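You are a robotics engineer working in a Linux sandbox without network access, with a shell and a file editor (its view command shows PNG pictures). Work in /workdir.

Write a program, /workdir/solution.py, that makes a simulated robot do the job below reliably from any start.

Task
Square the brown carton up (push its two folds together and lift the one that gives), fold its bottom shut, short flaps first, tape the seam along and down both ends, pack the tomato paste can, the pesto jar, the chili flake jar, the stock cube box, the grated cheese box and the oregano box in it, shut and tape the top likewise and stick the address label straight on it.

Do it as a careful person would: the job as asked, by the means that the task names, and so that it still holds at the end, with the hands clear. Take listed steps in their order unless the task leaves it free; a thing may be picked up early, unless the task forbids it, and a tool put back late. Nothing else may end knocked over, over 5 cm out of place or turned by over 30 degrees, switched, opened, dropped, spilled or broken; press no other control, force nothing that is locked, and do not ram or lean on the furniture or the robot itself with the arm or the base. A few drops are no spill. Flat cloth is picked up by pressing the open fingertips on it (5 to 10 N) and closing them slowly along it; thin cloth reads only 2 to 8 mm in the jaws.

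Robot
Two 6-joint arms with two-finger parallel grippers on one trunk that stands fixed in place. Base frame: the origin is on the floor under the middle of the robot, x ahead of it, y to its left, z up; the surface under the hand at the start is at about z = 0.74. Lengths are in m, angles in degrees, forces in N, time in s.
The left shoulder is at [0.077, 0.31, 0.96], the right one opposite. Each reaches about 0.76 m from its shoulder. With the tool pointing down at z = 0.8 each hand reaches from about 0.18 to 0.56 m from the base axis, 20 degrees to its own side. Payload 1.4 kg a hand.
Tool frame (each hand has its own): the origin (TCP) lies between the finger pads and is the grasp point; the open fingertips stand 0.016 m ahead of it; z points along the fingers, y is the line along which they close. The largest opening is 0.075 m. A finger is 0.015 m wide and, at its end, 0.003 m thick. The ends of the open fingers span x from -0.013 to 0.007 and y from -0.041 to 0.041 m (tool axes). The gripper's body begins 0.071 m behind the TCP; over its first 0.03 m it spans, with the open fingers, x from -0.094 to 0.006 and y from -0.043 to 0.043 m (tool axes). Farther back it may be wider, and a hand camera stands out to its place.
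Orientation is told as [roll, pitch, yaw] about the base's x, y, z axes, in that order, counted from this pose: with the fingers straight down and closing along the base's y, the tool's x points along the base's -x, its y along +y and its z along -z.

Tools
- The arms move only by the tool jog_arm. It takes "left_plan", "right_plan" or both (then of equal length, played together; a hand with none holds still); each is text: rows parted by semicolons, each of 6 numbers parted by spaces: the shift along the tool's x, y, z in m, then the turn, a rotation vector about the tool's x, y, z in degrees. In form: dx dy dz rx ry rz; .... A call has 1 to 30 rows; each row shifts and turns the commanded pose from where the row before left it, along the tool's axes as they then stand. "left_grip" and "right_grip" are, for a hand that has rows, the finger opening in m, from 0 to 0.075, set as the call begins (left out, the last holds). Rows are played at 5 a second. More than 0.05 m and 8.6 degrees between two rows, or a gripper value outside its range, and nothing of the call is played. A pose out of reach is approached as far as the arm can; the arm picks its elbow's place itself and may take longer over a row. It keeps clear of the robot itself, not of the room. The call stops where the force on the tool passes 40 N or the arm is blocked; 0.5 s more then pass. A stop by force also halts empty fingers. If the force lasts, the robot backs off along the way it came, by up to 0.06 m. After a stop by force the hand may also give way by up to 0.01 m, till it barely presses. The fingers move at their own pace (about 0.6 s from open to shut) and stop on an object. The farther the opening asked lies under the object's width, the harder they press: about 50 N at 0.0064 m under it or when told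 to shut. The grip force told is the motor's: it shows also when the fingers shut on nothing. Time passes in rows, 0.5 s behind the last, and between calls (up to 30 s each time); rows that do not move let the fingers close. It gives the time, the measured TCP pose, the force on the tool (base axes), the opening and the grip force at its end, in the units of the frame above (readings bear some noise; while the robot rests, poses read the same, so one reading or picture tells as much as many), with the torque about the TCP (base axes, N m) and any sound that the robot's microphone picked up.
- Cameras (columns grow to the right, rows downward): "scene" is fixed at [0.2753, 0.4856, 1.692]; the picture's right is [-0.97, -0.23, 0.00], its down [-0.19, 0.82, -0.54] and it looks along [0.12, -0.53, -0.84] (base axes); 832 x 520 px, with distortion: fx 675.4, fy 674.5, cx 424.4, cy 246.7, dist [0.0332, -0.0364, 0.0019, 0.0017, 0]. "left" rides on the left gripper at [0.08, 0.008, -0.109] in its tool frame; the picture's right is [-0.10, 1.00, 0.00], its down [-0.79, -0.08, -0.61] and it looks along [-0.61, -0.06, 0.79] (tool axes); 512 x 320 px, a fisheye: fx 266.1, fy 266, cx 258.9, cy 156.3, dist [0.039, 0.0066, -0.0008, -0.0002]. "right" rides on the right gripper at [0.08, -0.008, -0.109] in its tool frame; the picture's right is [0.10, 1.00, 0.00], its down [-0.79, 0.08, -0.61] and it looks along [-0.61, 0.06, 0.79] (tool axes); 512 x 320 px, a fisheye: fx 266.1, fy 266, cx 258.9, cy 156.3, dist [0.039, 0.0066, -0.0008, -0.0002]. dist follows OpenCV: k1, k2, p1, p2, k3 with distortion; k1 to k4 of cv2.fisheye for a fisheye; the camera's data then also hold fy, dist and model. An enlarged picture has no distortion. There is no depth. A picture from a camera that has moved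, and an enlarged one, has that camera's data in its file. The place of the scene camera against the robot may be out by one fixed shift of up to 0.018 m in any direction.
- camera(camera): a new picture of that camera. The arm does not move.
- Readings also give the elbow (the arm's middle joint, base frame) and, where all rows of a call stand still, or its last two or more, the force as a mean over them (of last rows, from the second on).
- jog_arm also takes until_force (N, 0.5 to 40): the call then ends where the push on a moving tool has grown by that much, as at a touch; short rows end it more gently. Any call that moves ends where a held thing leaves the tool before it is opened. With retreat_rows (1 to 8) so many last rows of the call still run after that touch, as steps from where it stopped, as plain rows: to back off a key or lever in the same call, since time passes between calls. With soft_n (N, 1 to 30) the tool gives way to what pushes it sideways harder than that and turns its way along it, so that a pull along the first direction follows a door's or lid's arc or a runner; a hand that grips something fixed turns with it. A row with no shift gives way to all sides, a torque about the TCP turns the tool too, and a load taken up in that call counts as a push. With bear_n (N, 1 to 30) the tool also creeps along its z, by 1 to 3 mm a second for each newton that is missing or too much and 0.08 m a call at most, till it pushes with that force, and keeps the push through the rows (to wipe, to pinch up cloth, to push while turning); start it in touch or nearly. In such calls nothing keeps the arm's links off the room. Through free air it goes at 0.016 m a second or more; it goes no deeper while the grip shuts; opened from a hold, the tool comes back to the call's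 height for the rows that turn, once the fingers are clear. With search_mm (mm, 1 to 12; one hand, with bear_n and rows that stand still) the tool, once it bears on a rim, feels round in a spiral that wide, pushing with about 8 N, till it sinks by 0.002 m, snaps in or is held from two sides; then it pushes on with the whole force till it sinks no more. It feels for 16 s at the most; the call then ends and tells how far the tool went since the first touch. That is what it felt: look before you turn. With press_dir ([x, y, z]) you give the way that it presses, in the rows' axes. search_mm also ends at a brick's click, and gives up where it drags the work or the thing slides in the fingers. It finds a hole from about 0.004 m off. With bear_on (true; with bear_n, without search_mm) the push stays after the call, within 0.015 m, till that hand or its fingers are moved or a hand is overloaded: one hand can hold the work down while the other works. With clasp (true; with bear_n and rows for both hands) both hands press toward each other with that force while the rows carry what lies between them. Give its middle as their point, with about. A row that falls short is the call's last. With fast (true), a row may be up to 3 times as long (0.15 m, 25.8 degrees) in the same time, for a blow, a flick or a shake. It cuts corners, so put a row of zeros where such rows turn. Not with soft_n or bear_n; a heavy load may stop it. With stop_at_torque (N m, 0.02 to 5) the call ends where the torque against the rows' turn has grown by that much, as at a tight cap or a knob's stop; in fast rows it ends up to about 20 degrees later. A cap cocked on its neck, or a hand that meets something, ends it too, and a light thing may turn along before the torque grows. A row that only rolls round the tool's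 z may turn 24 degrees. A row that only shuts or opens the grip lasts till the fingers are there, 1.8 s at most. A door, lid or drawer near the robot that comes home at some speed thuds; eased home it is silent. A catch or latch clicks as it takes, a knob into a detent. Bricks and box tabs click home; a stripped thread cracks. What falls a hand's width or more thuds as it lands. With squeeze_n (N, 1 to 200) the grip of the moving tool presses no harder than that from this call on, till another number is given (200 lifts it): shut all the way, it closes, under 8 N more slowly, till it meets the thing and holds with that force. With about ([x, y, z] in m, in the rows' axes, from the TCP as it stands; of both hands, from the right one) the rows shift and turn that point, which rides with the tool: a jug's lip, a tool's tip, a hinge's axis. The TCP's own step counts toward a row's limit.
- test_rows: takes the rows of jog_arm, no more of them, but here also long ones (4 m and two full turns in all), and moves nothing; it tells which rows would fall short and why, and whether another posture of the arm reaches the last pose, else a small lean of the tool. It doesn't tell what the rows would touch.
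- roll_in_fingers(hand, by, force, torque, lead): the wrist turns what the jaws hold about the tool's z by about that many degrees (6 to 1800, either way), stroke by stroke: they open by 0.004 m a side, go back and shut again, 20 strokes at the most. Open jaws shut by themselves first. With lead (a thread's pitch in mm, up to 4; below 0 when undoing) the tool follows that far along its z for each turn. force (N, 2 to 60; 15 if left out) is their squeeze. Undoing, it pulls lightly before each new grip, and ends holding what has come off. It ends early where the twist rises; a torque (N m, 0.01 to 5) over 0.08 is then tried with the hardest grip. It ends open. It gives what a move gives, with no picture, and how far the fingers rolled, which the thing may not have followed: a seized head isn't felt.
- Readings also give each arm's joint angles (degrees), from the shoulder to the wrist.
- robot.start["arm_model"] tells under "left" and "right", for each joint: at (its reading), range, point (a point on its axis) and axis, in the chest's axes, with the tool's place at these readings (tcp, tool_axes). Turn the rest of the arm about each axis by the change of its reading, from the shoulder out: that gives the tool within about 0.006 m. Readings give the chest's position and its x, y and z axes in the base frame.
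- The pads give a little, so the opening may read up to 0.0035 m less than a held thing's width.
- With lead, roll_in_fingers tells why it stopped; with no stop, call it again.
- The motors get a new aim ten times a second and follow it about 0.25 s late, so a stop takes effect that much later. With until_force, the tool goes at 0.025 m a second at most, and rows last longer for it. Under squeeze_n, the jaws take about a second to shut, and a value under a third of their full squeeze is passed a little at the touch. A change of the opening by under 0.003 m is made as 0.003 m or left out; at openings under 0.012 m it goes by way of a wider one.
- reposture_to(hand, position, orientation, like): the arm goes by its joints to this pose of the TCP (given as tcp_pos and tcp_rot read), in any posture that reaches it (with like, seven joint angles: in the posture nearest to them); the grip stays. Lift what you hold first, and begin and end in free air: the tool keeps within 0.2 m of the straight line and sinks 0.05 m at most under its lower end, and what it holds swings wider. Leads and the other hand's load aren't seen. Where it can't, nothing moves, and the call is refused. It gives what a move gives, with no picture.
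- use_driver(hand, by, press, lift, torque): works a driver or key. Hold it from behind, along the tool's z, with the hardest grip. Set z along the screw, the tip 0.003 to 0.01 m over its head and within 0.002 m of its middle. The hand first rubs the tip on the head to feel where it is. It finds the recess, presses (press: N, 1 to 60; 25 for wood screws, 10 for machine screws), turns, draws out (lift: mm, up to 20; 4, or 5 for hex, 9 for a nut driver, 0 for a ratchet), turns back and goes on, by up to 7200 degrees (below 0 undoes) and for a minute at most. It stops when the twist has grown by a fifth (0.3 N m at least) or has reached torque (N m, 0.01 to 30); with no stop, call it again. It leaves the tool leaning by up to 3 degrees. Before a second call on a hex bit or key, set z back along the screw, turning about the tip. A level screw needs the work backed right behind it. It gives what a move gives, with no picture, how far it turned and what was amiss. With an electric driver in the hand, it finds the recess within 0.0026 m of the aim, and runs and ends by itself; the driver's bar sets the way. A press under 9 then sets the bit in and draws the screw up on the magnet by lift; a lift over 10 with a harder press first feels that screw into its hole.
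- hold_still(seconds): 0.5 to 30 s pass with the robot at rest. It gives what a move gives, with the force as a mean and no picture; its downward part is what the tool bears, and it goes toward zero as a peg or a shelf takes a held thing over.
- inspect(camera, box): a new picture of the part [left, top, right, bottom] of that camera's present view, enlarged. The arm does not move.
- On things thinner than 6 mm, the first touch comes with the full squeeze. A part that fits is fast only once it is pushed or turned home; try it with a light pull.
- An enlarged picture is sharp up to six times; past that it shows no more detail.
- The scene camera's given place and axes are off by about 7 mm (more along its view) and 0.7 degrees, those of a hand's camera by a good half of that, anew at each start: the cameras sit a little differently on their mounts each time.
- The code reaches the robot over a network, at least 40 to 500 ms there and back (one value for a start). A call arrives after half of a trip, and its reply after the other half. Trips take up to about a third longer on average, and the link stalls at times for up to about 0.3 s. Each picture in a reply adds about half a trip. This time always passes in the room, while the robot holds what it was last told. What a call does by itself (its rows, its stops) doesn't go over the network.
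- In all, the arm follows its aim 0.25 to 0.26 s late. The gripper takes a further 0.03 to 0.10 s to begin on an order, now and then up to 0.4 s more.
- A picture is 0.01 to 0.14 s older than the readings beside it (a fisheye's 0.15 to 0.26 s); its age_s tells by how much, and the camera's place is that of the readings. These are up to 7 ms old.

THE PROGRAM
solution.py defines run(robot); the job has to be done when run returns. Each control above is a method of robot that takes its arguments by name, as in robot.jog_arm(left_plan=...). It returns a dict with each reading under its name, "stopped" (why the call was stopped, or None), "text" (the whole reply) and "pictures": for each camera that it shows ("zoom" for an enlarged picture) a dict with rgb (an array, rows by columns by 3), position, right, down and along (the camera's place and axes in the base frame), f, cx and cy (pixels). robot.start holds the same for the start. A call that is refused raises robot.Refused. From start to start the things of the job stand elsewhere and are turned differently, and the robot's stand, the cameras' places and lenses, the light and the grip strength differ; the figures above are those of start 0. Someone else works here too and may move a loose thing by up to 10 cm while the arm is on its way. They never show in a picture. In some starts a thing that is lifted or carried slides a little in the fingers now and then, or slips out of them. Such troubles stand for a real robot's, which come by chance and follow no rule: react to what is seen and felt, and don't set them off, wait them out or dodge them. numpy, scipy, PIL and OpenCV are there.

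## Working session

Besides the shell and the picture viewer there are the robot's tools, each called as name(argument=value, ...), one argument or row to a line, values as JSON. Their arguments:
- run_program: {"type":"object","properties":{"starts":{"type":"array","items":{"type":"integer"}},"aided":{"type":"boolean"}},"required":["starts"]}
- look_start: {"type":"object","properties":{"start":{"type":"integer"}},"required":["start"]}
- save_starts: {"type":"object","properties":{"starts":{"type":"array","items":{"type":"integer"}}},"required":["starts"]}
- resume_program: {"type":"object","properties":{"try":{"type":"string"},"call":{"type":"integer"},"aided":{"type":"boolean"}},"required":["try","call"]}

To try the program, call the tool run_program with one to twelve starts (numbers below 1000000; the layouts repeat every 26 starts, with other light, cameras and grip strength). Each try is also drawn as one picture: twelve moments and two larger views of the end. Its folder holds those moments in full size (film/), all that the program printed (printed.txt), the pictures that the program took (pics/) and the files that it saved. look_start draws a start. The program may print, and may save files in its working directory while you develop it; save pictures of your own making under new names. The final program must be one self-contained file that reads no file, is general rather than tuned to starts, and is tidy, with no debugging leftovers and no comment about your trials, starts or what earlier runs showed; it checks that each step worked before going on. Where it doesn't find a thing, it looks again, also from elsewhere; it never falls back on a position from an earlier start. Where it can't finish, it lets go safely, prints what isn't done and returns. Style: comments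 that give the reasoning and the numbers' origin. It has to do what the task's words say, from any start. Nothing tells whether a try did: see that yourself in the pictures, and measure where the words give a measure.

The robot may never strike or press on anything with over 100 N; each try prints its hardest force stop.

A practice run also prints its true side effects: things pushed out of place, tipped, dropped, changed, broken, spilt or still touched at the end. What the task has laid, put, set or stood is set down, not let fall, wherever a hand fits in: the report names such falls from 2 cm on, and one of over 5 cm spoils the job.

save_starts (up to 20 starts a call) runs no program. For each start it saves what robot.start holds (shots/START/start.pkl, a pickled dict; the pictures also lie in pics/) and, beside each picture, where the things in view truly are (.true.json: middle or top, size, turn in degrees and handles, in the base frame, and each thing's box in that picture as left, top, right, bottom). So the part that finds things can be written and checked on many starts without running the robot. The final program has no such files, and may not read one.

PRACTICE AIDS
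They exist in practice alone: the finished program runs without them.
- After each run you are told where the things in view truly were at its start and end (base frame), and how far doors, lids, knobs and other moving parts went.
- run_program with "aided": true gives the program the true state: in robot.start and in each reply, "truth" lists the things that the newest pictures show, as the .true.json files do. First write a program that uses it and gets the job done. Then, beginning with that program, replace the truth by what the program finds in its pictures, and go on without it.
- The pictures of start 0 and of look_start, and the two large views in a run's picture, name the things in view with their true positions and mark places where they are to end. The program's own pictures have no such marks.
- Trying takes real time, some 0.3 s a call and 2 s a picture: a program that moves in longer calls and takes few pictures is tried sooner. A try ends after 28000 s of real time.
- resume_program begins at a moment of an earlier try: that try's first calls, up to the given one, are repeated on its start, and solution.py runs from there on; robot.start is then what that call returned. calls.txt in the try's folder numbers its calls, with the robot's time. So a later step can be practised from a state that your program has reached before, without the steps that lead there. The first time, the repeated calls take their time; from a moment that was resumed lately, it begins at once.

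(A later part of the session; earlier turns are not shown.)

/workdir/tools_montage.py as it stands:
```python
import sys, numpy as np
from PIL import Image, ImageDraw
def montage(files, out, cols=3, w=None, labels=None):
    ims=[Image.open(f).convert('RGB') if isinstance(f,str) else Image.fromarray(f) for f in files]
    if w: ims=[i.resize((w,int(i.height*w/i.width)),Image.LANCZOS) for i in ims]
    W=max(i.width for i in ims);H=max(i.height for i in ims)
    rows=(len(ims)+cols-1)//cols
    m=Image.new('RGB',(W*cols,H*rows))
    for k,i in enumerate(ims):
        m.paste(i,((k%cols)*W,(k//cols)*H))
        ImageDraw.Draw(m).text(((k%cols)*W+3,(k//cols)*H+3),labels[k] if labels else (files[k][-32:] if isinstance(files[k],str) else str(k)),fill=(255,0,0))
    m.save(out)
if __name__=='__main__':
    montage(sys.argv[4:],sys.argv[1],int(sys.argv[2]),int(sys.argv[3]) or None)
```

View /workdir/runs/136_start284/film.png

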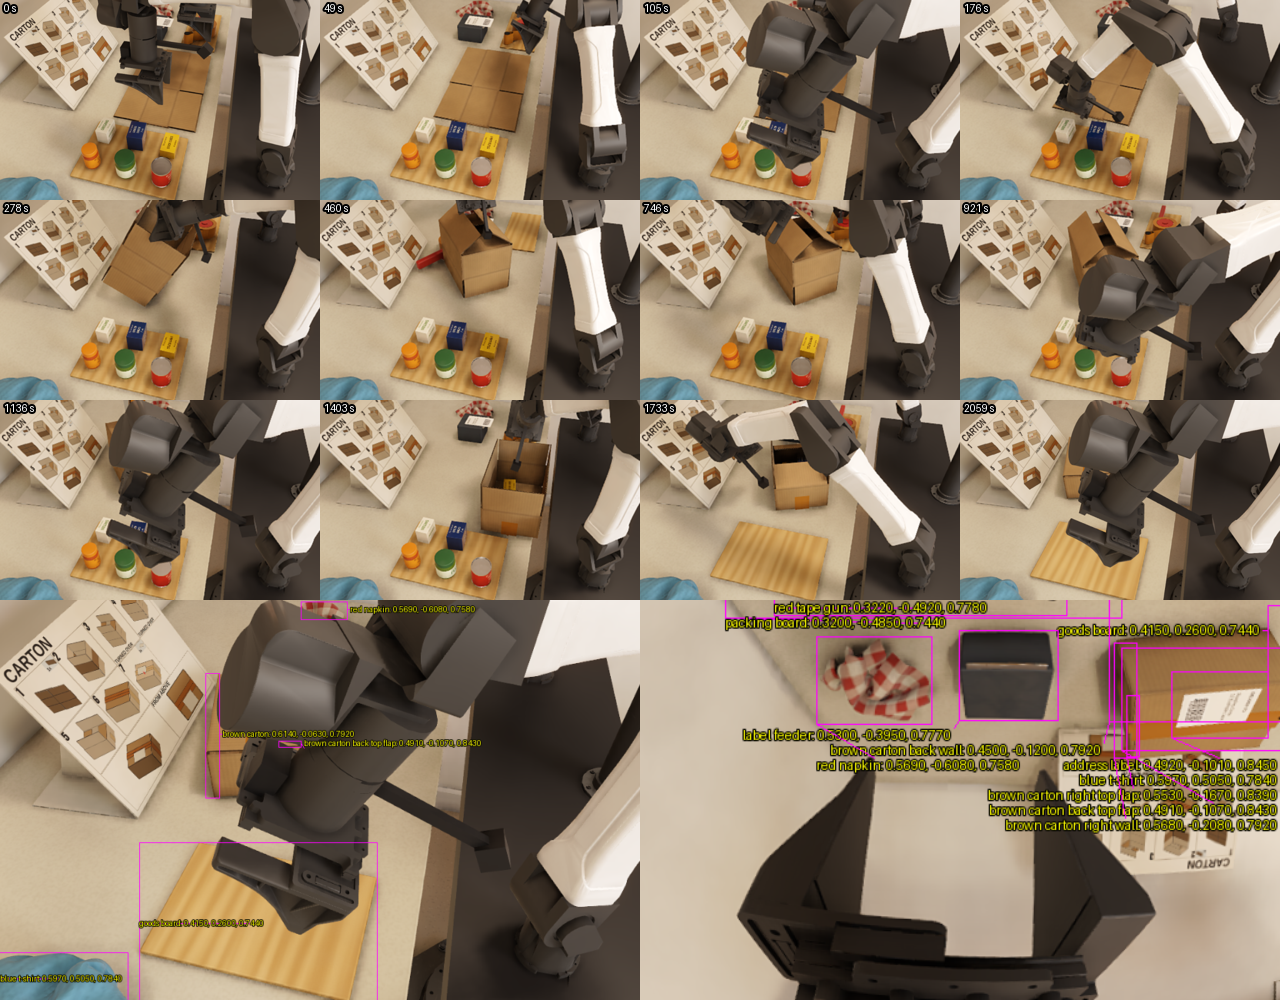

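```bash
cd /workdir && wc -l runs/136_start284/calls.txt && grep -n -i "left the tool\|stopped" runs/136_start284/calls.txt | cut -c1-220 | head -20; head -c 600 runs/136_start284/calls.txt; ls runs/136_start284/pics | head; cat dev.py | head -60
```

```text
1055 runs/136_start284/calls.txt
1 0.9 s jog_arm
2 3.3 s jog_arm
3 3.5 s camera
4 3.7 s camera
5 3.9 s camera
6 10.0 s jog_arm
7 10.2 s camera
8 12.1 s jog_arm
9 12.3 s camera
10 17.2 s jog_arm
11 22.9 s jog_arm
12 23.0 s camera
13 25.4 s jog_arm
14 25.6 s camera
15 30.4 s jog_arm
16 34.0 s jog_arm
17 34.2 s camera
18 36.7 s jog_arm
19 36.9 s camera
20 43.6 s jog_arm
21 44.7 s jog_arm
22 44.8 s camera
23 49.4 s jog_arm
24 49.5 s camera
25 52.6 s jog_arm
26 52.8 s camera
27 56.7 s jog_arm
28 56.9 s camera
29 62.0 s jog_arm
30 67.1 s jog_arm
31 67.3 s camera
32 69.2 s jog_arm
33 69.3 s camera
34 74.9 s jog_arm
35 75.0 s camera
000_left.json
000_left.png
000_right.json
000_right.png
000_scene.json
000_scene.png
003_scene.json
003_scene.png
004_left.json
004_left.png
import sys, os, json, pickle, glob
sys.path.insert(0,'/workdir')
exec(open('/workdir/src/kin.py').read()); exec(open('/workdir/src/cam.py').read())
for _f in ('shape','fit','body','bot','see','find'): exec(open(f'/workdir/src/{_f}.py').read())
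from PIL import Image, ImageDraw
from tools_montage import montage
np.set_printoptions(precision=4,suppress=True,linewidth=170)
def loadview(f):
    d=json.load(open(f[:-4]+'.json')); d['rgb']=np.array(Image.open(f).convert('RGB')); return View(d)
def q6(r,h):
    q=r[h+'_joint angles']; return np.array(q[:2]+q[3:])
def truth0(s):
    T={}
    for c in ('scene','left','right'):
        for t in json.load(open(f'/workdir/shots/{s%26}/pics/000_{c}.true.json'))['things']: T[t['name']]=t
    return T
def last(n=1):
    return sorted(glob.glob('/workdir/runs/*'),key=lambda f:int(os.path.basename(f).split('_')[0]))[-n]

def overlay(V,cam,boxes,scale=1):
    im=cv2.resize(V.rgb,None,fx=scale,fy=scale,interpolation=cv2.INTER_CUBIC).copy()
    o,l,px,n=outline(V,cam,boxes,0.005)
    for p in px: cv2.circle(im,tuple(np.rint((p+0.5)*scale-0.5).astype(int)),1,(0,255,0),-1)
    return im
def sheet(ims,cols,out='/workdir/tmp/m.png'):
    h=max(i.shape[0] for i in ims); w=max(i.shape[1] for i in ims); rows=-(-len(ims)//cols)
    S=np.zeros((rows*h,cols*w,3),np.uint8)
    for k,i in enumerate(ims): S[k//cols*h:k//cols*h+i.shape[0],k%cols*w:k%cols*w+i.shape[1]]=i
    Image.fromarray(S).save(out)
CAL={**pickle.load(open('/workdir/tmp/cal_a.pkl','rb')),**pickle.load(open('/workdir/tmp/cal_b.pkl','rb'))}
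def views_of(n):
    d=glob.glob('/workdir/runs/07[89]_start%d'%n)[0]; out={}; arms={}
    for h in HANDS: A=arms[h]=Arm.__new__(Arm); A.hand=h; A.error,A.mount=CAL[n][h]
    for k,vs in pickle.load(open(d+'/views.pkl','rb')).items():
        out[k]=[]
        for a in vs:
            V=View.__new__(View); V.__dict__.update(a); V.screens=[]; V.smooth=cv2.GaussianBlur(V.rgb.astype(np.float32),(0,0),0.7); out[k].append(V)
            if V.hand:
                V.old=V.T; V.T=arms[V.hand].camera(V.q)
                if k.endswith('zoom'): W=out[k[:-5]][-1]; V.T=W.T@inv(W.old)@V.old
    return out,json.load(open(d+'/truth.json'))
DATA=[n for n in range(25) if n not in (7,23,14,24)]
def kept(run,n):
    f=glob.glob('/workdir/runs/%s*/views_%04d_*.pkl'%(run,n))[0]; vs,T=pickle.load(open(f,'rb')); out=[]
    for a in vs:
        V=View.__new__(View); V.__dict__.update(a); V.screens=[]; V.smooth=cv2.GaussianBlur(V.rgb.astype(np.float32),(0,0),0.7); out.append(V)
    return out,T
def pics(run):
    """call number -> picture file"""
    d=glob.glob('/workdir/runs/%s*'%run)[0]; fs=[f for f in sorted(glob.glob(d+'/pics/*.png'),key=lambda f:int(os.path.basename(f).split('_')[0])) if not os.path.basename(f).startswith('000')]
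    calls=[int(l.split()[0]) for l in open(d+'/calls.txt') if l.split()[-1] in ('camera','inspect')]
    return dict(zip(calls[-len(fs):],fs))
def show(run,calls,cols=3,scale=1):
    P=pics(run); sheet([cv2.resize(np.array(Image.open(P[c]).convert('RGB')),None,fx=scale,fy=scale,interpolation=cv2.INTER_AREA if scale<1 else cv2.INTER_CUBIC) for c in calls],cols)
```

run_program(
  starts=[301,303,305,307,309,311,312,315,317,319,323,325],
)

```text
start 301: the program ran to its end; ended at 1422 s after 697 calls; force stops 0; side effects: none; picture: runs/137_start301/film.png
truly, at the start (base frame, m): brown carton middle [0.496, 0.046, 0.742], turned -81.0 degrees; tomato paste can middle [0.389, 0.353, 0.78], turned -92.0 degrees; brown carton inside top [0.452, 0.039, 0.828], turned -81.0 degrees; pesto jar middle [0.487, 0.359, 0.782], turned -87.0 degrees; chili flake jar middle [0.585, 0.365, 0.784], turned -82.0 degrees; stock cube box middle [0.395, 0.254, 0.764], turned -88.0 degrees; grated cheese box middle [0.493, 0.259, 0.778], turned -83.0 degrees; oregano box middle [0.591, 0.265, 0.774], turned -89.0 degrees; address label middle [0.617, -0.352, 0.815], turned -86.0 degrees; brown carton front bottom flap middle [0.404, 0.031, 0.742], turned to 0.0 degrees (shut 90.0, open 0.0); brown carton left bottom flap middle [0.402, 0.066, 0.749], turned to 0.0 degrees (shut 90.0, open 0.0); brown carton back bottom flap middle [0.431, -0.137, 0.752], turned to 0.0 degrees (shut 90.0, open 0.0); brown carton left wall middle [0.491, 0.08, 0.749], turned to 2.0 degrees (shut 90.0, open 0.0); brown carton back wall middle [0.523, -0.122, 0.752], turned to 178.0 degrees (shut 90.0, open 0.0); goods board middle [0.49, 0.309, 0.744], turned -87.0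 degrees; brown carton left top flap middle [0.58, 0.095, 0.749], turned to 0.0 degrees (shut 90.0, open 0.0)
truly, at the end (base frame, m): brown carton middle [0.61, -0.065, 0.792], turned -73.0 degrees; address label middle [0.484, -0.101, 0.845], turned 16.0 degrees; red tape gun middle [0.446, -0.458, 0.778], turned 103.0 degrees; packing board middle [0.441, -0.458, 0.744], turned -76.0 degrees; goods board middle [0.49, 0.309, 0.744], turned -87.0 degrees; brown carton right top flap middle [0.55, -0.163, 0.839], turned to 89.8 degrees (shut 90.0, open 0.0); brown carton back top flap middle [0.484, -0.099, 0.843], turned to 90.1 degrees (shut 90.0, open 0.0); brown carton right wall middle [0.562, -0.205, 0.792], turned to 91.5 degrees (shut 90.0, open 0.0); brown carton back wall middle [0.442, -0.112, 0.792], turned to 88.5 degrees (shut 90.0, open 0.0)
truly, parts that move: brown carton front bottom flap turns from 90 (shut) to 0 (open) degrees: 0 at the start, -1.7 to 90.3 on the way, 90 at the end; brown carton left bottom flap turns from 90 (shut) to 0 (open) degrees: 0 at the start, 0 to 144.5 on the way, 89.7 at the end; brown carton back bottom flap turns from 90 (shut) to 0 (open) degrees: 0 at the start, -2.1 to 90.3 on the way, 90 at the end; brown carton left wall turns from 90 (shut) to 0 (open) degrees: 2 at the start, 2 to 135 on the way, 91.5 at the end; brown carton back wall turns from 90 (shut) to 0 (open) degrees: 178 at the start, 45 to 178 on the way, 88.5 at the end; brown carton left top flap turns from 90 (shut) to 0 (open) degrees: 0 at the start, -0.3 to 106.6 on the way, 89.8 at the end; brown carton right bottom flap turns from 90 (shut) to 0 (open) degrees: -0 at the start, -1.1 to 147 on the way, 89.7 at the end; brown carton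 front top flap turns from 90 (shut) to 0 (open) degrees: 0 at the start, 0 to 90.3 on the way, 90.1 at the end
All done; the label lies 0 degrees off straight.

start 303: the program ran to its end; ended at 1727 s after 845 calls; force stops 0; side effects: none; picture: runs/137_start303/film.png
truly, at the start (base frame, m): brown carton middle [0.493, 0.009, 0.742], turned -82.0 degrees; tomato paste can middle [0.459, 0.318, 0.78], turned -99.0 degrees; brown carton inside top [0.449, 0.003, 0.828], turned -82.0 degrees; pesto jar middle [0.557, 0.311, 0.782], turned -94.0 degrees; chili flake jar middle [0.654, 0.304, 0.784], turned -89.0 degrees; stock cube box middle [0.452, 0.219, 0.764], turned -95.0 degrees; grated cheese box middle [0.549, 0.211, 0.778], turned -90.0 degrees; oregano box middle [0.647, 0.204, 0.774], turned -96.0 degrees; address label middle [0.63, -0.381, 0.815], turned -81.0 degrees; brown carton front bottom flap middle [0.4, -0.004, 0.742], turned to 0.0 degrees (shut 90.0, open 0.0); brown carton left bottom flap middle [0.399, 0.031, 0.749], turned to 0.0 degrees (shut 90.0, open 0.0); brown carton back bottom flap middle [0.423, -0.172, 0.752], turned to 0.0 degrees (shut 90.0, open 0.0); brown carton right bottom flap middle [0.432, -0.207, 0.745], turned to -0.0 degrees (shut 90.0, open 0.0); goods board middle [0.553, 0.261, 0.744], turned -94.0 degrees; brown carton left wall middle [0.488, 0.044, 0.749], turned to 2.0 degrees (shut 90.0, open 0.0); brown carton back wall middle [0.516, -0.159, 0.752], turned to 178.0 degrees (shut 90.0, open 0.0)
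truly, at the end (base frame, m): brown carton middle [0.587, -0.11, 0.792], turned -84.0 degrees; address label middle [0.459, -0.124, 0.845], turned 6.0 degrees; red tape gun middle [0.462, -0.485, 0.778], turned 89.0 degrees; packing board middle [0.454, -0.488, 0.744], turned -90.0 degrees; brown carton right top flap middle [0.508, -0.2, 0.839], turned to 89.8 degrees (shut 90.0, open 0.0); brown carton right wall middle [0.514, -0.243, 0.792], turned to 87.9 degrees (shut 90.0, open 0.0); brown carton back top flap middle [0.458, -0.129, 0.843], turned to 90.0 degrees (shut 90.0, open 0.0); brown carton back wall middle [0.415, -0.133, 0.792], turned to 92.1 degrees (shut 90.0, open 0.0); goods board middle [0.553, 0.261, 0.744], turned -94.0 degrees; brown carton front top flap middle [0.544, -0.114, 0.843], turned to 90.0 degrees (shut 90.0, open 0.0)
truly, parts that move: brown carton front bottom flap turns from 90 (shut) to 0 (open) degrees: 0 at the start, -0.1 to 90.3 on the way, 90 at the end; brown carton left bottom flap turns from 90 (shut) to 0 (open) degrees: 0 at the start, -1.1 to 147.8 on the way, 89.7 at the end; brown carton back bottom flap turns from 90 (shut) to 0 (open) degrees: 0 at the start, 0 to 90.3 on the way, 90 at the end; brown carton right bottom flap turns from 90 (shut) to 0 (open) degrees: -0 at the start, -0.1 to 145.2 on the way, 89.7 at the end; brown carton left wall turns from 90 (shut) to 0 (open) degrees: 2 at the start, 2 to 135 on the way, 87.9 at the end; brown carton back wall turns from 90 (shut) to 0 (open) degrees: 178 at the start, 45 to 178 on the way, 92.1 at the end; brown carton right wall turns from 90 (shut) to 0 (open) degrees: 2 at the start, 2 to 135 on the way, 87.9 at the end; brown carton left top flap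 turns from 90 (shut) to 0 (open) degrees: 0 at the start, -0.1 to 106.6 on the way, 89.8 at the end
Backing off: the oregano box is no longer where it was
All done; the label lies 0 degrees off straight.

start 305: the program ran to its end; ended at 1531 s after 736 calls; force stops 0; side effects: none; picture: runs/137_start305/film.png
truly, at the start (base frame, m): brown carton middle [0.496, 0.062, 0.742], turned -89.0 degrees; tomato paste can middle [0.459, 0.366, 0.78], turned -96.0 degrees; brown carton inside top [0.451, 0.061, 0.828], turned -89.0 degrees; pesto jar middle [0.557, 0.364, 0.782], turned -91.0 degrees; chili flake jar middle [0.655, 0.361, 0.784], turned -86.0 degrees; stock cube box middle [0.456, 0.266, 0.764], turned -92.0 degrees; grated cheese box middle [0.554, 0.264, 0.778], turned -87.0 degrees; oregano box middle [0.652, 0.261, 0.774], turned -93.0 degrees; address label middle [0.634, -0.326, 0.815], turned -74.0 degrees; brown carton back bottom flap middle [0.405, -0.11, 0.752], turned to 0.0 degrees (shut 90.0, open 0.0); brown carton front bottom flap middle [0.402, 0.06, 0.742], turned to 0.0 degrees (shut 90.0, open 0.0); brown carton left bottom flap middle [0.405, 0.095, 0.749], turned to 0.0 degrees (shut 90.0, open 0.0); brown carton back wall middle [0.499, -0.108, 0.752], turned to 178.0 degrees (shut 90.0, open 0.0); brown carton left wall middle [0.495, 0.097, 0.749], turned to 2.0 degrees (shut 90.0, open 0.0); brown carton back top flap middle [0.593, -0.106, 0.752], turned to 0.0 degrees (shut 90.0, open 0.0); brown carton front top flap middle [0.589, 0.064, 0.742], turned to 0.0 degrees (shut 90.0, open 0.0)
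truly, at the end (base frame, m): brown carton middle [0.589, -0.092, 0.792], turned -79.0 degrees; address label middle [0.462, -0.113, 0.845], turned 10.0 degrees; red tape gun middle [0.468, -0.436, 0.778], turned 93.0 degrees; packing board middle [0.463, -0.429, 0.744], turned -87.0 degrees; brown carton right top flap middle [0.519, -0.183, 0.839], turned to 89.8 degrees (shut 90.0, open 0.0); brown carton right wall middle [0.526, -0.226, 0.792], turned to 90.9 degrees (shut 90.0, open 0.0); brown carton back top flap middle [0.46, -0.113, 0.843], turned to 90.0 degrees (shut 90.0, open 0.0); brown carton back wall middle [0.418, -0.121, 0.792], turned to 89.1 degrees (shut 90.0, open 0.0); goods board middle [0.555, 0.314, 0.744], turned -91.0 degrees
truly, parts that move: brown carton back bottom flap turns from 90 (shut) to 0 (open) degrees: 0 at the start, 0 to 90.3 on the way, 90 at the end; brown carton front bottom flap turns from 90 (shut) to 0 (open) degrees: 0 at the start, 0 to 90.4 on the way, 90 at the end; brown carton left bottom flap turns from 90 (shut) to 0 (open) degrees: 0 at the start, -1.4 to 150.9 on the way, 89.7 at the end; brown carton back wall turns from 90 (shut) to 0 (open) degrees: 178 at the start, 45 to 178 on the way, 89.1 at the end; brown carton left wall turns from 90 (shut) to 0 (open) degrees: 2 at the start, 2 to 135 on the way, 90.9 at the end; brown carton back top flap turns from 90 (shut) to 0 (open) degrees: 0 at the start, 0 to 90.3 on the way, 90 at the end; brown carton front top flap turns from 90 (shut) to 0 (open) degrees: 0 at the start, 0 to 90.3 on the way, 90 at the end; brown carton right bottom flap turns from 90 (shut) to 0 (open) degrees: -0 at the start, -1.1 to 144.5 on the way, 89.7 at the end
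All done; the label lies 2 degrees off straight.

start 307: the program ran to its end; ended at 1518 s after 748 calls; force stops 1, the hardest at 40 N; side effects: none; picture: runs/137_start307/film.png
truly, at the start (base frame, m): brown carton middle [0.427, 0.019, 0.742], turned -86.0 degrees; tomato paste can middle [0.347, 0.319, 0.78], turned -94.0 degrees; brown carton inside top [0.382, 0.016, 0.828], turned -86.0 degrees; pesto jar middle [0.445, 0.32, 0.782], turned -89.0 degrees; chili flake jar middle [0.543, 0.321, 0.784], turned -84.0 degrees; stock cube box middle [0.348, 0.219, 0.764], turned -90.0 degrees; grated cheese box middle [0.446, 0.22, 0.778], turned -85.0 degrees; oregano box middle [0.544, 0.221, 0.774], turned -91.0 degrees; address label middle [0.542, -0.37, 0.815], turned -93.0 degrees; brown carton front bottom flap middle [0.333, 0.012, 0.742], turned to 0.0 degrees (shut 90.0, open 0.0); brown carton left bottom flap middle [0.334, 0.048, 0.749], turned to 0.0 degrees (shut 90.0, open 0.0); brown carton back bottom flap middle [0.346, -0.157, 0.752], turned to 0.0 degrees (shut 90.0, open 0.0); brown carton left wall middle [0.424, 0.054, 0.749], turned to 2.0 degrees (shut 90.0, open 0.0); brown carton right bottom flap middle [0.352, -0.192, 0.745], turned to -0.0 degrees (shut 90.0, open 0.0); brown carton back wall middle [0.439, -0.15, 0.752], turned to 178.0 degrees (shut 90.0, open 0.0); brown carton right wall middle [0.442, -0.185, 0.745], turned to 2.0 degrees (shut 90.0, open 0.0)
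truly, at the end (base frame, m): brown carton middle [0.624, -0.065, 0.792], turned -72.0 degrees; address label middle [0.503, -0.098, 0.845], turned 18.0 degrees; red tape gun middle [0.381, -0.502, 0.778], turned 91.0 degrees; packing board middle [0.378, -0.502, 0.744], turned -88.0 degrees; goods board middle [0.445, 0.27, 0.744], turned -89.0 degrees; label feeder middle [0.568, -0.371, 0.777], turned -93.0 degrees; brown carton right top flap middle [0.566, -0.164, 0.839], turned to 89.8 degrees (shut 90.0, open 0.0); brown carton back top flap middle [0.499, -0.101, 0.843], turned to 90.1 degrees (shut 90.0, open 0.0); brown carton back wall middle [0.458, -0.114, 0.792], turned to 88.8 degrees (shut 90.0, open 0.0); brown carton right wall middle [0.578, -0.206, 0.792], turned to 91.2 degrees (shut 90.0, open 0.0); blue t-shirt middle [0.648, 0.504, 0.784], its own corners (two of the hem, then the upper outer ends) [[0.759, 0.508, 0.743], [0.645, 0.505, 0.741], [0.748, 0.575, 0.741], [0.723, 0.445, 0.741]], the middle of its top edge [0.525, 0.536, 0.743], 12% lying open
truly, parts that move: brown carton front bottom flap turns from 90 (shut) to 0 (open) degrees: 0 at the start, 0 to 90.3 on the way, 90 at the end; brown carton left bottom flap turns from 90 (shut) to 0 (open) degrees: 0 at the start, -1.3 to 148.9 on the way, 89.7 at the end; brown carton back bottom flap turns from 90 (shut) to 0 (open) degrees: 0 at the start, 0 to 90.3 on the way, 89.8 at the end; brown carton left wall turns from 90 (shut) to 0 (open) degrees: 2 at the start, 2 to 135 on the way, 91.2 at the end; brown carton right bottom flap turns from 90 (shut) to 0 (open) degrees: -0 at the start, -0 to 144.6 on the way, 89.7 at the end; brown carton back wall turns from 90 (shut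) to 0 (open) degrees: 178 at the start, 45 to 178 on the way, 88.8 at the end; brown carton right wall turns from 90 (shut) to 0 (open) degrees: 2 at the start, 2 to 135 on the way, 91.2 at the end; brown carton back top flap turns from 90 (shut) to 0 (open) degrees: 0 at the start, 0 to 90.3 on the way, 90.1 at the end
Looking again: no flat carton in view
All done; the label lies 0 degrees off straight.

start 309: the program ran to its end; ended at 1386 s after 762 calls; force stops 0; side effects: none; picture: runs/137_start309/film.png
truly, at the start (base frame, m): tomato paste can middle [0.462, 0.297, 0.78], turned 91.0 degrees; brown carton inside top [0.369, 0.09, 0.828], turned -108.0 degrees; pesto jar middle [0.364, 0.286, 0.782], turned 96.0 degrees; chili flake jar middle [0.267, 0.276, 0.784], turned 101.0 degrees; stock cube box middle [0.451, 0.396, 0.764], turned 95.0 degrees; grated cheese box middle [0.354, 0.386, 0.778], turned 100.0 degrees; oregano box middle [0.256, 0.375, 0.774], turned 94.0 degrees; address label middle [0.5, -0.342, 0.815], turned -70.0 degrees; brown carton back bottom flap middle [0.27, -0.056, 0.752], turned to 0.0 degrees (shut 90.0, open 0.0); brown carton back wall middle [0.359, -0.085, 0.752], turned to 178.0 degrees (shut 90.0, open 0.0); brown carton front bottom flap middle [0.322, 0.105, 0.742], turned to 0.0 degrees (shut 90.0, open 0.0); goods board middle [0.359, 0.336, 0.744], turned 96.0 degrees; brown carton left bottom flap middle [0.337, 0.138, 0.749], turned to 0.0 degrees (shut 90.0, open 0.0); brown carton back top flap middle [0.448, -0.114, 0.752], turned to 0.0 degrees (shut 90.0, open 0.0); brown carton left wall middle [0.422, 0.11, 0.749], turned to 2.0 degrees (shut 90.0, open 0.0); brown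 carton front top flap middle [0.501, 0.047, 0.742], turned to 0.0 degrees (shut 90.0, open 0.0)
truly, at the end (base frame, m): brown carton middle [0.61, -0.032, 0.792], turned -72.0 degrees; address label middle [0.488, -0.074, 0.845], turned 17.0 degrees; red tape gun middle [0.342, -0.483, 0.778], turned 91.0 degrees; packing board middle [0.339, -0.48, 0.744], turned -90.0 degrees; goods board middle [0.359, 0.336, 0.744], turned 96.0 degrees; label feeder middle [0.525, -0.333, 0.777], turned -70.0 degrees; blue t-shirt middle [0.597, 0.555, 0.784], its own corners (two of the hem, then the upper outer ends) [[0.709, 0.558, 0.743], [0.595, 0.555, 0.741], [0.697, 0.626, 0.741], [0.673, 0.495, 0.741]], the middle of its top edge [0.474, 0.586, 0.743], 12% lying open; red napkin middle [0.569, -0.558, 0.758], its own corners [[0.564, -0.643, 0.741], [0.483, -0.525, 0.741], [0.512, -0.513, 0.741], [0.669, -0.525, 0.741]], 29% lying open; brown carton right top flap middle [0.551, -0.137, 0.839], turned to 89.8 degrees (shut 90.0, open 0.0); brown carton back top flap middle [0.488, -0.078, 0.843], turned to 90.0 degrees (shut 90.0, open 0.0)
truly, parts that move: brown carton back bottom flap turns from 90 (shut) to 0 (open) degrees: 0 at the start, 0 to 90.3 on the way, 90 at the end; brown carton back wall turns from 90 (shut) to 0 (open) degrees: 178 at the start, 45 to 178 on the way, 92.2 at the end; brown carton front bottom flap turns from 90 (shut) to 0 (open) degrees: 0 at the start, 0 to 90.3 on the way, 90 at the end; brown carton left bottom flap turns from 90 (shut) to 0 (open) degrees: 0 at the start, -1.3 to 146.5 on the way, 89.7 at the end; brown carton back top flap turns from 90 (shut) to 0 (open) degrees: 0 at the start, 0 to 90.3 on the way,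 90 at the end; brown carton left wall turns from 90 (shut) to 0 (open) degrees: 2 at the start, 2 to 135 on the way, 87.8 at the end; brown carton front top flap turns from 90 (shut) to 0 (open) degrees: 0 at the start, 0 to 90.3 on the way, 90 at the end; brown carton right bottom flap turns from 90 (shut) to 0 (open) degrees: -0 at the start, -0 to 147.6 on the way, 89.7 at the end
All done; the label lies 0 degrees off straight.

start 311: the program ran to its end; ended at 1364 s after 698 calls; force stops 0; side effects: none; picture: runs/137_start311/film.png
truly, at the start (base frame, m): brown carton middle [0.39, 0.01, 0.742], turned -90.0 degrees; tomato paste can middle [0.317, 0.31, 0.78], turned -95.0 degrees; brown carton inside top [0.345, 0.01, 0.828], turned -90.0 degrees; pesto jar middle [0.415, 0.31, 0.782], turned -90.0 degrees; chili flake jar middle [0.513, 0.31, 0.784], turned -85.0 degrees; stock cube box middle [0.317, 0.21, 0.764], turned -91.0 degrees; grated cheese box middle [0.415, 0.21, 0.778], turned -86.0 degrees; oregano box middle [0.513, 0.21, 0.774], turned -92.0 degrees; address label middle [0.504, -0.395, 0.815], turned -90.0 degrees; brown carton back bottom flap middle [0.296, -0.16, 0.752], turned to 0.0 degrees (shut 90.0, open 0.0); brown carton front bottom flap middle [0.296, 0.01, 0.742], turned to 0.0 degrees (shut 90.0, open 0.0); goods board middle [0.415, 0.26, 0.744], turned -90.0 degrees; brown carton left bottom flap middle [0.3, 0.045, 0.749], turned to 0.0 degrees (shut 90.0, open 0.0); brown carton back wall middle [0.39, -0.16, 0.752], turned to 178.0 degrees (shut 90.0, open 0.0); brown carton left wall middle [0.39, 0.045, 0.749], turned to 2.0 degrees (shut 90.0, open 0.0); brown carton left top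 flap middle [0.48, 0.045, 0.749], turned to 0.0 degrees (shut 90.0, open 0.0)
truly, at the end (base frame, m): brown carton middle [0.615, -0.063, 0.792], turned -72.0 degrees; address label middle [0.494, -0.102, 0.845], turned 18.0 degrees; red tape gun middle [0.323, -0.49, 0.778], turned 90.0 degrees; packing board middle [0.32, -0.485, 0.744], turned -90.0 degrees; label feeder middle [0.53, -0.395, 0.777], turned -90.0 degrees; goods board middle [0.415, 0.26, 0.744], turned -90.0 degrees; blue t-shirt middle [0.598, 0.504, 0.784], its own corners (two of the hem, then the upper outer ends) [[0.709, 0.508, 0.743], [0.595, 0.505, 0.741], [0.698, 0.575, 0.741], [0.673, 0.445, 0.741]], the middle of its top edge [0.475, 0.536, 0.743], 12% lying open; brown carton right top flap middle [0.558, -0.162, 0.839], turned to 89.8 degrees (shut 90.0, open 0.0); brown carton back top flap middle [0.489, -0.098, 0.843], turned to 90.1 degrees (shut 90.0, open 0.0); brown carton back wall middle [0.448, -0.112, 0.792], turned to 87.9 degrees (shut 90.0, open 0.0); brown carton right wall middle [0.57, -0.203, 0.792], turned to 92.1 degrees (shut 90.0, open 0.0); red napkin middle [0.569, -0.609, 0.758], its own corners [[0.564, -0.694, 0.741], [0.482, -0.575, 0.741], [0.512, -0.563, 0.741], [0.668, -0.576, 0.741]], 29% lying open
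truly, parts that move: brown carton back bottom flap turns from 90 (shut) to 0 (open) degrees: 0 at the start, 0 to 90.3 on the way, 90 at the end; brown carton front bottom flap turns from 90 (shut) to 0 (open) degrees: 0 at the start, 0 to 90.3 on the way, 90 at the end; brown carton left bottom flap turns from 90 (shut) to 0 (open) degrees: 0 at the start, -1.1 to 146.3 on the way, 89.7 at the end; brown carton back wall turns from 90 (shut) to 0 (open) degrees: 178 at the start, 45 to 178 on the way, 87.9 at the end; brown carton left wall turns from 90 (shut) to 0 (open) degrees: 2 at the start, 2 to 135 on the way, 92.1 at the end; brown carton left top flap turns from 90 (shut) to 0 (open) degrees: 0 at the start, 0 to 106.6 on the way, 89.8 at the end; brown carton right bottom flap turns from 90 (shut) to 0 (open) degrees: -0 at the start, -0 to 146.3 on the way, 89.7 at the end; brown carton right wall turns from 90 (shut) to 0 (open) degrees: 2 at the start, 2 to 135 on the way, 92.1 at the end
All done; the label lies 0 degrees off straight.

start 312: the program ran to its end; ended at 1451 s after 769 calls; force stops 0; side effects: none; picture: runs/137_start312/film.png
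truly, at the start (base frame, m): brown carton middle [0.395, -0.124, 0.742], turned -93.0 degrees; tomato paste can middle [0.365, 0.223, 0.78], turned -102.0 degrees; brown carton inside top [0.35, -0.121, 0.828], turned -93.0 degrees; pesto jar middle [0.462, 0.211, 0.782], turned -97.0 degrees; chili flake jar middle [0.559, 0.2, 0.784], turned -92.0 degrees; stock cube box middle [0.353, 0.123, 0.764], turned -98.0 degrees; grated cheese box middle [0.451, 0.112, 0.778], turned -93.0 degrees; oregano box middle [0.548, 0.101, 0.774], turned -99.0 degrees; address label middle [0.52, -0.493, 0.815], turned -86.0 degrees; brown carton left bottom flap middle [0.307, -0.083, 0.749], turned to 0.0 degrees (shut 90.0, open 0.0); brown carton front bottom flap middle [0.301, -0.118, 0.742], turned to 0.0 degrees (shut 90.0, open 0.0); brown carton left wall middle [0.397, -0.089, 0.749], turned to 2.0 degrees (shut 90.0, open 0.0); brown carton back bottom flap middle [0.291, -0.287, 0.752], turned to 0.0 degrees (shut 90.0, open 0.0); brown carton back wall middle [0.385, -0.293, 0.752], turned to 178.0 degrees (shut 90.0, open 0.0); brown carton left top flap middle [0.487, -0.094, 0.749], turned to 0.0 degrees (shut 90.0, open 0.0); brown carton front top flap middle [0.489, -0.129, 0.742], turned to 0.0 degrees (shut 90.0, open 0.0)
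truly, at the end (base frame, m): brown carton middle [0.576, -0.115, 0.792], turned -89.0 degrees; address label middle [0.446, -0.117, 0.845], turned 1.0 degrees; red tape gun middle [0.378, -0.607, 0.778], turned 90.0 degrees; brown carton right top flap middle [0.489, -0.198, 0.839], turned to 89.8 degrees (shut 90.0, open 0.0); packing board middle [0.378, -0.604, 0.744], turned -90.0 degrees; brown carton right wall middle [0.491, -0.241, 0.792], turned to 87.8 degrees (shut 90.0, open 0.0); label feeder middle [0.546, -0.491, 0.777], turned -86.0 degrees; brown carton back top flap middle [0.446, -0.123, 0.843], turned to 90.0 degrees (shut 90.0, open 0.0); brown carton back wall middle [0.403, -0.124, 0.792], turned to 92.2 degrees (shut 90.0, open 0.0); goods board middle [0.456, 0.162, 0.744], turned -97.0 degrees; brown carton front top flap middle [0.533, -0.116, 0.843], turned to 90.0 degrees (shut 90.0, open 0.0); blue t-shirt middle [0.647, 0.405, 0.784], its own corners (two of the hem, then the upper outer ends) [[0.759, 0.408, 0.743], [0.645, 0.405, 0.741], [0.747, 0.476, 0.741], [0.723, 0.345, 0.741]], the middle of its top edge [0.524, 0.436, 0.743], 12% lying open
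truly, parts that move: brown carton left bottom flap turns from 90 (shut) to 0 (open) degrees: 0 at the start, -0.4 to 146.6 on the way, 89.7 at the end; brown carton front bottom flap turns from 90 (shut) to 0 (open) degrees: 0 at the start, 0 to 90.3 on the way, 90 at the end; brown carton left wall turns from 90 (shut) to 0 (open) degrees: 2 at the start, 2 to 135.1 on the way, 87.8 at the end; brown carton back bottom flap turns from 90 (shut) to 0 (open) degrees: 0 at the start, 0 to 90.3 on the way, 90 at the end; brown carton back wall turns from 90 (shut) to 0 (open) degrees: 178 at the start, 45 to 178 on the way, 92.2 at the end; brown carton left top flap turns from 90 (shut) to 0 (open) degrees: 0 at the start, 0 to 106.6 on the way, 89.8 at the end; brown carton front top flap turns from 90 (shut) to 0 (open) degrees: 0 at the start, 0 to 90.3 on the way, 90 at the end; brown carton back top flap turns from 90 (shut) to 0 (open) degrees: 0 at the start, 0 to 90.3 on the way, 90 at the end
Backing off: the fingers did not close on the chili flake jar
All done; the label lies 0 degrees off straight.

start 315: the program ran to its end; ended at 1429 s after 759 calls; force stops 0; side effects: none; picture: runs/137_start315/film.png
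truly, at the start (base frame, m): brown carton middle [0.511, 0.081, 0.742], turned -99.0 degrees; tomato paste can middle [0.445, 0.433, 0.78], turned -94.0 degrees; brown carton inside top [0.467, 0.088, 0.828], turned -99.0 degrees; pesto jar middle [0.543, 0.435, 0.782], turned -89.0 degrees; chili flake jar middle [0.641, 0.436, 0.784], turned -84.0 degrees; stock cube box middle [0.447, 0.333, 0.764], turned -90.0 degrees; grated cheese box middle [0.545, 0.335, 0.778], turned -85.0 degrees; oregano box middle [0.643, 0.336, 0.774], turned -91.0 degrees; address label middle [0.62, -0.287, 0.815], turned -73.0 degrees; brown carton back bottom flap middle [0.391, -0.072, 0.752], turned to 0.0 degrees (shut 90.0, open 0.0); brown carton right bottom flap middle [0.389, -0.107, 0.745], turned to -0.0 degrees (shut 90.0, open 0.0); brown carton front bottom flap middle [0.418, 0.096, 0.742], turned to 0.0 degrees (shut 90.0, open 0.0); brown carton back wall middle [0.484, -0.087, 0.752], turned to 178.0 degrees (shut 90.0, open 0.0); brown carton left bottom flap middle [0.427, 0.13, 0.749], turned to 0.0 degrees (shut 90.0, open 0.0); brown carton left wall middle [0.516, 0.115, 0.749], turned to 2.0 degrees (shut 90.0, open 0.0); brown carton back top flap middle [0.576, -0.102, 0.752], turned to 0.0 degrees (shut 90.0, open 0.0)
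truly, at the end (base frame, m): brown carton middle [0.622, 0.013, 0.792], turned -62.0 degrees; address label middle [0.514, -0.047, 0.845], turned 29.0 degrees; red tape gun middle [0.449, -0.384, 0.778], turned 80.0 degrees; packing board middle [0.452, -0.383, 0.744], turned -100.0 degrees; goods board middle [0.544, 0.385, 0.744], turned -89.0 degrees
truly, parts that move: brown carton back bottom flap turns from 90 (shut) to 0 (open) degrees: 0 at the start, -1.5 to 90.3 on the way, 90 at the end; brown carton right bottom flap turns from 90 (shut) to 0 (open) degrees: -0 at the start, -0.4 to 147.5 on the way, 89.7 at the end; brown carton front bottom flap turns from 90 (shut) to 0 (open) degrees: 0 at the start, -1.8 to 90.3 on the way, 90 at the end; brown carton back wall turns from 90 (shut) to 0 (open) degrees: 178 at the start, 45 to 178 on the way, 91.1 at the end; brown carton left bottom flap turns from 90 (shut) to 0 (open) degrees: 0 at the start, -1.3 to 145.6 on the way, 89.7 at the end; brown carton left wall turns from 90 (shut) to 0 (open) degrees: 2 at the start, 2 to 135 on the way, 88.9 at the end; brown carton back top flap turns from 90 (shut) to 0 (open) degrees: 0 at the start, 0 to 90.3 on the way, 90.1 at the end; brown carton left top flap turns from 90 (shut) to 0 (open) degrees: 0 at the start, 0 to 106.6 on the way, 89.8 at the end
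All done; the label lies 2 degrees off straight.

start 317: the program ran to its end; ended at 1486 s after 791 calls; force stops 0; side effects: none; picture: runs/137_start317/film.png
truly, at the start (base frame, m): brown carton middle [0.4, -0.092, 0.742], turned -62.0 degrees; tomato paste can middle [0.358, 0.211, 0.78], turned -83.0 degrees; brown carton inside top [0.361, -0.114, 0.828], turned -62.0 degrees; pesto jar middle [0.454, 0.231, 0.782], turned -78.0 degrees; chili flake jar middle [0.55, 0.251, 0.784], turned -73.0 degrees; stock cube box middle [0.378, 0.113, 0.764], turned -79.0 degrees; grated cheese box middle [0.474, 0.133, 0.778], turned -74.0 degrees; oregano box middle [0.57, 0.153, 0.774], turned -80.0 degrees; address label middle [0.512, -0.505, 0.815], turned -97.0 degrees; brown carton left bottom flap middle [0.304, -0.104, 0.749], turned to 0.0 degrees (shut 90.0, open 0.0); brown carton front bottom flap middle [0.317, -0.137, 0.742], turned to 0.0 degrees (shut 90.0, open 0.0); brown carton left wall middle [0.383, -0.061, 0.749], turned to 2.0 degrees (shut 90.0, open 0.0); brown carton back bottom flap middle [0.398, -0.286, 0.752], turned to 0.0 degrees (shut 90.0, open 0.0); brown carton back wall middle [0.481, -0.242, 0.752], turned to 178.0 degrees (shut 90.0, open 0.0); brown carton right bottom flap middle [0.419, -0.315, 0.745], turned to -0.0 degrees (shut 90.0, open 0.0); brown carton left top flap middle [0.462, -0.018, 0.749], turned to 0.0 degrees (shut 90.0, open 0.0)
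truly, at the end (base frame, m): brown carton middle [0.581, -0.113, 0.792], turned -88.0 degrees; address label middle [0.453, -0.112, 0.845], turned 1.0 degrees; red tape gun middle [0.355, -0.631, 0.778], turned 87.0 degrees; brown carton right top flap middle [0.495, -0.197, 0.839], turned to 89.8 degrees (shut 90.0, open 0.0); packing board middle [0.355, -0.628, 0.744], turned -92.0 degrees; brown carton right wall middle [0.498, -0.24, 0.792], turned to 88.1 degrees (shut 90.0, open 0.0); label feeder middle [0.537, -0.508, 0.777], turned -97.0 degrees; brown carton back top flap middle [0.45, -0.123, 0.843], turned to 90.0 degrees (shut 90.0, open 0.0); brown carton back wall middle [0.407, -0.124, 0.792], turned to 91.9 degrees (shut 90.0, open 0.0); goods board middle [0.464, 0.182, 0.744], turned -78.0 degrees; blue t-shirt middle [0.647, 0.405, 0.784], its own corners (two of the hem, then the upper outer ends) [[0.759, 0.408, 0.743], [0.645, 0.405, 0.741], [0.747, 0.476, 0.741], [0.723, 0.345, 0.741]], the middle of its top edge [0.524, 0.436, 0.743], 12% lying open; brown carton front top flap middle [0.537, -0.115, 0.843], turned to 90.1 degrees (shut 90.0, open 0.0)
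truly, parts that move: brown carton left bottom flap turns from 90 (shut) to 0 (open) degrees: 0 at the start, -1.4 to 146.8 on the way, 89.7 at the end; brown carton front bottom flap turns from 90 (shut) to 0 (open) degrees: 0 at the start, -1.2 to 90.3 on the way, 90 at the end; brown carton left wall turns from 90 (shut) to 0 (open) degrees: 2 at the start, 2 to 135 on the way, 88.1 at the end; brown carton back bottom flap turns from 90 (shut) to 0 (open) degrees: 0 at the start, -1.3 to 90.3 on the way, 90 at the end; brown carton back wall turns from 90 (shut) to 0 (open) degrees: 178 at the start, 45 to 178 on the way, 91.9 at the end; brown carton right bottom flap turns from 90 (shut) to 0 (open) degrees: -0 at the start, -2.5 to 144.5 on the way, 89.7 at the end; brown carton left top flap turns from 90 (shut) to 0 (open) degrees: 0 at the start, -0.6 to 106.6 on the way, 89.8 at the end; brown carton right wall turns from 90 (shut) to 0 (open) degrees: 2 at the start, 2 to 135 on the way, 88.1 at the end
Backing off: stopped in row 7 (left hand): the held thing left the tool; the commanded pose is now the measured one
All done; the label lies 2 degrees off straight.

start 319: the program ran to its end; ended at 1104 s after 487 calls; force stops 1, the hardest at 40 N; side effects: none; picture: runs/137_start319/film.png
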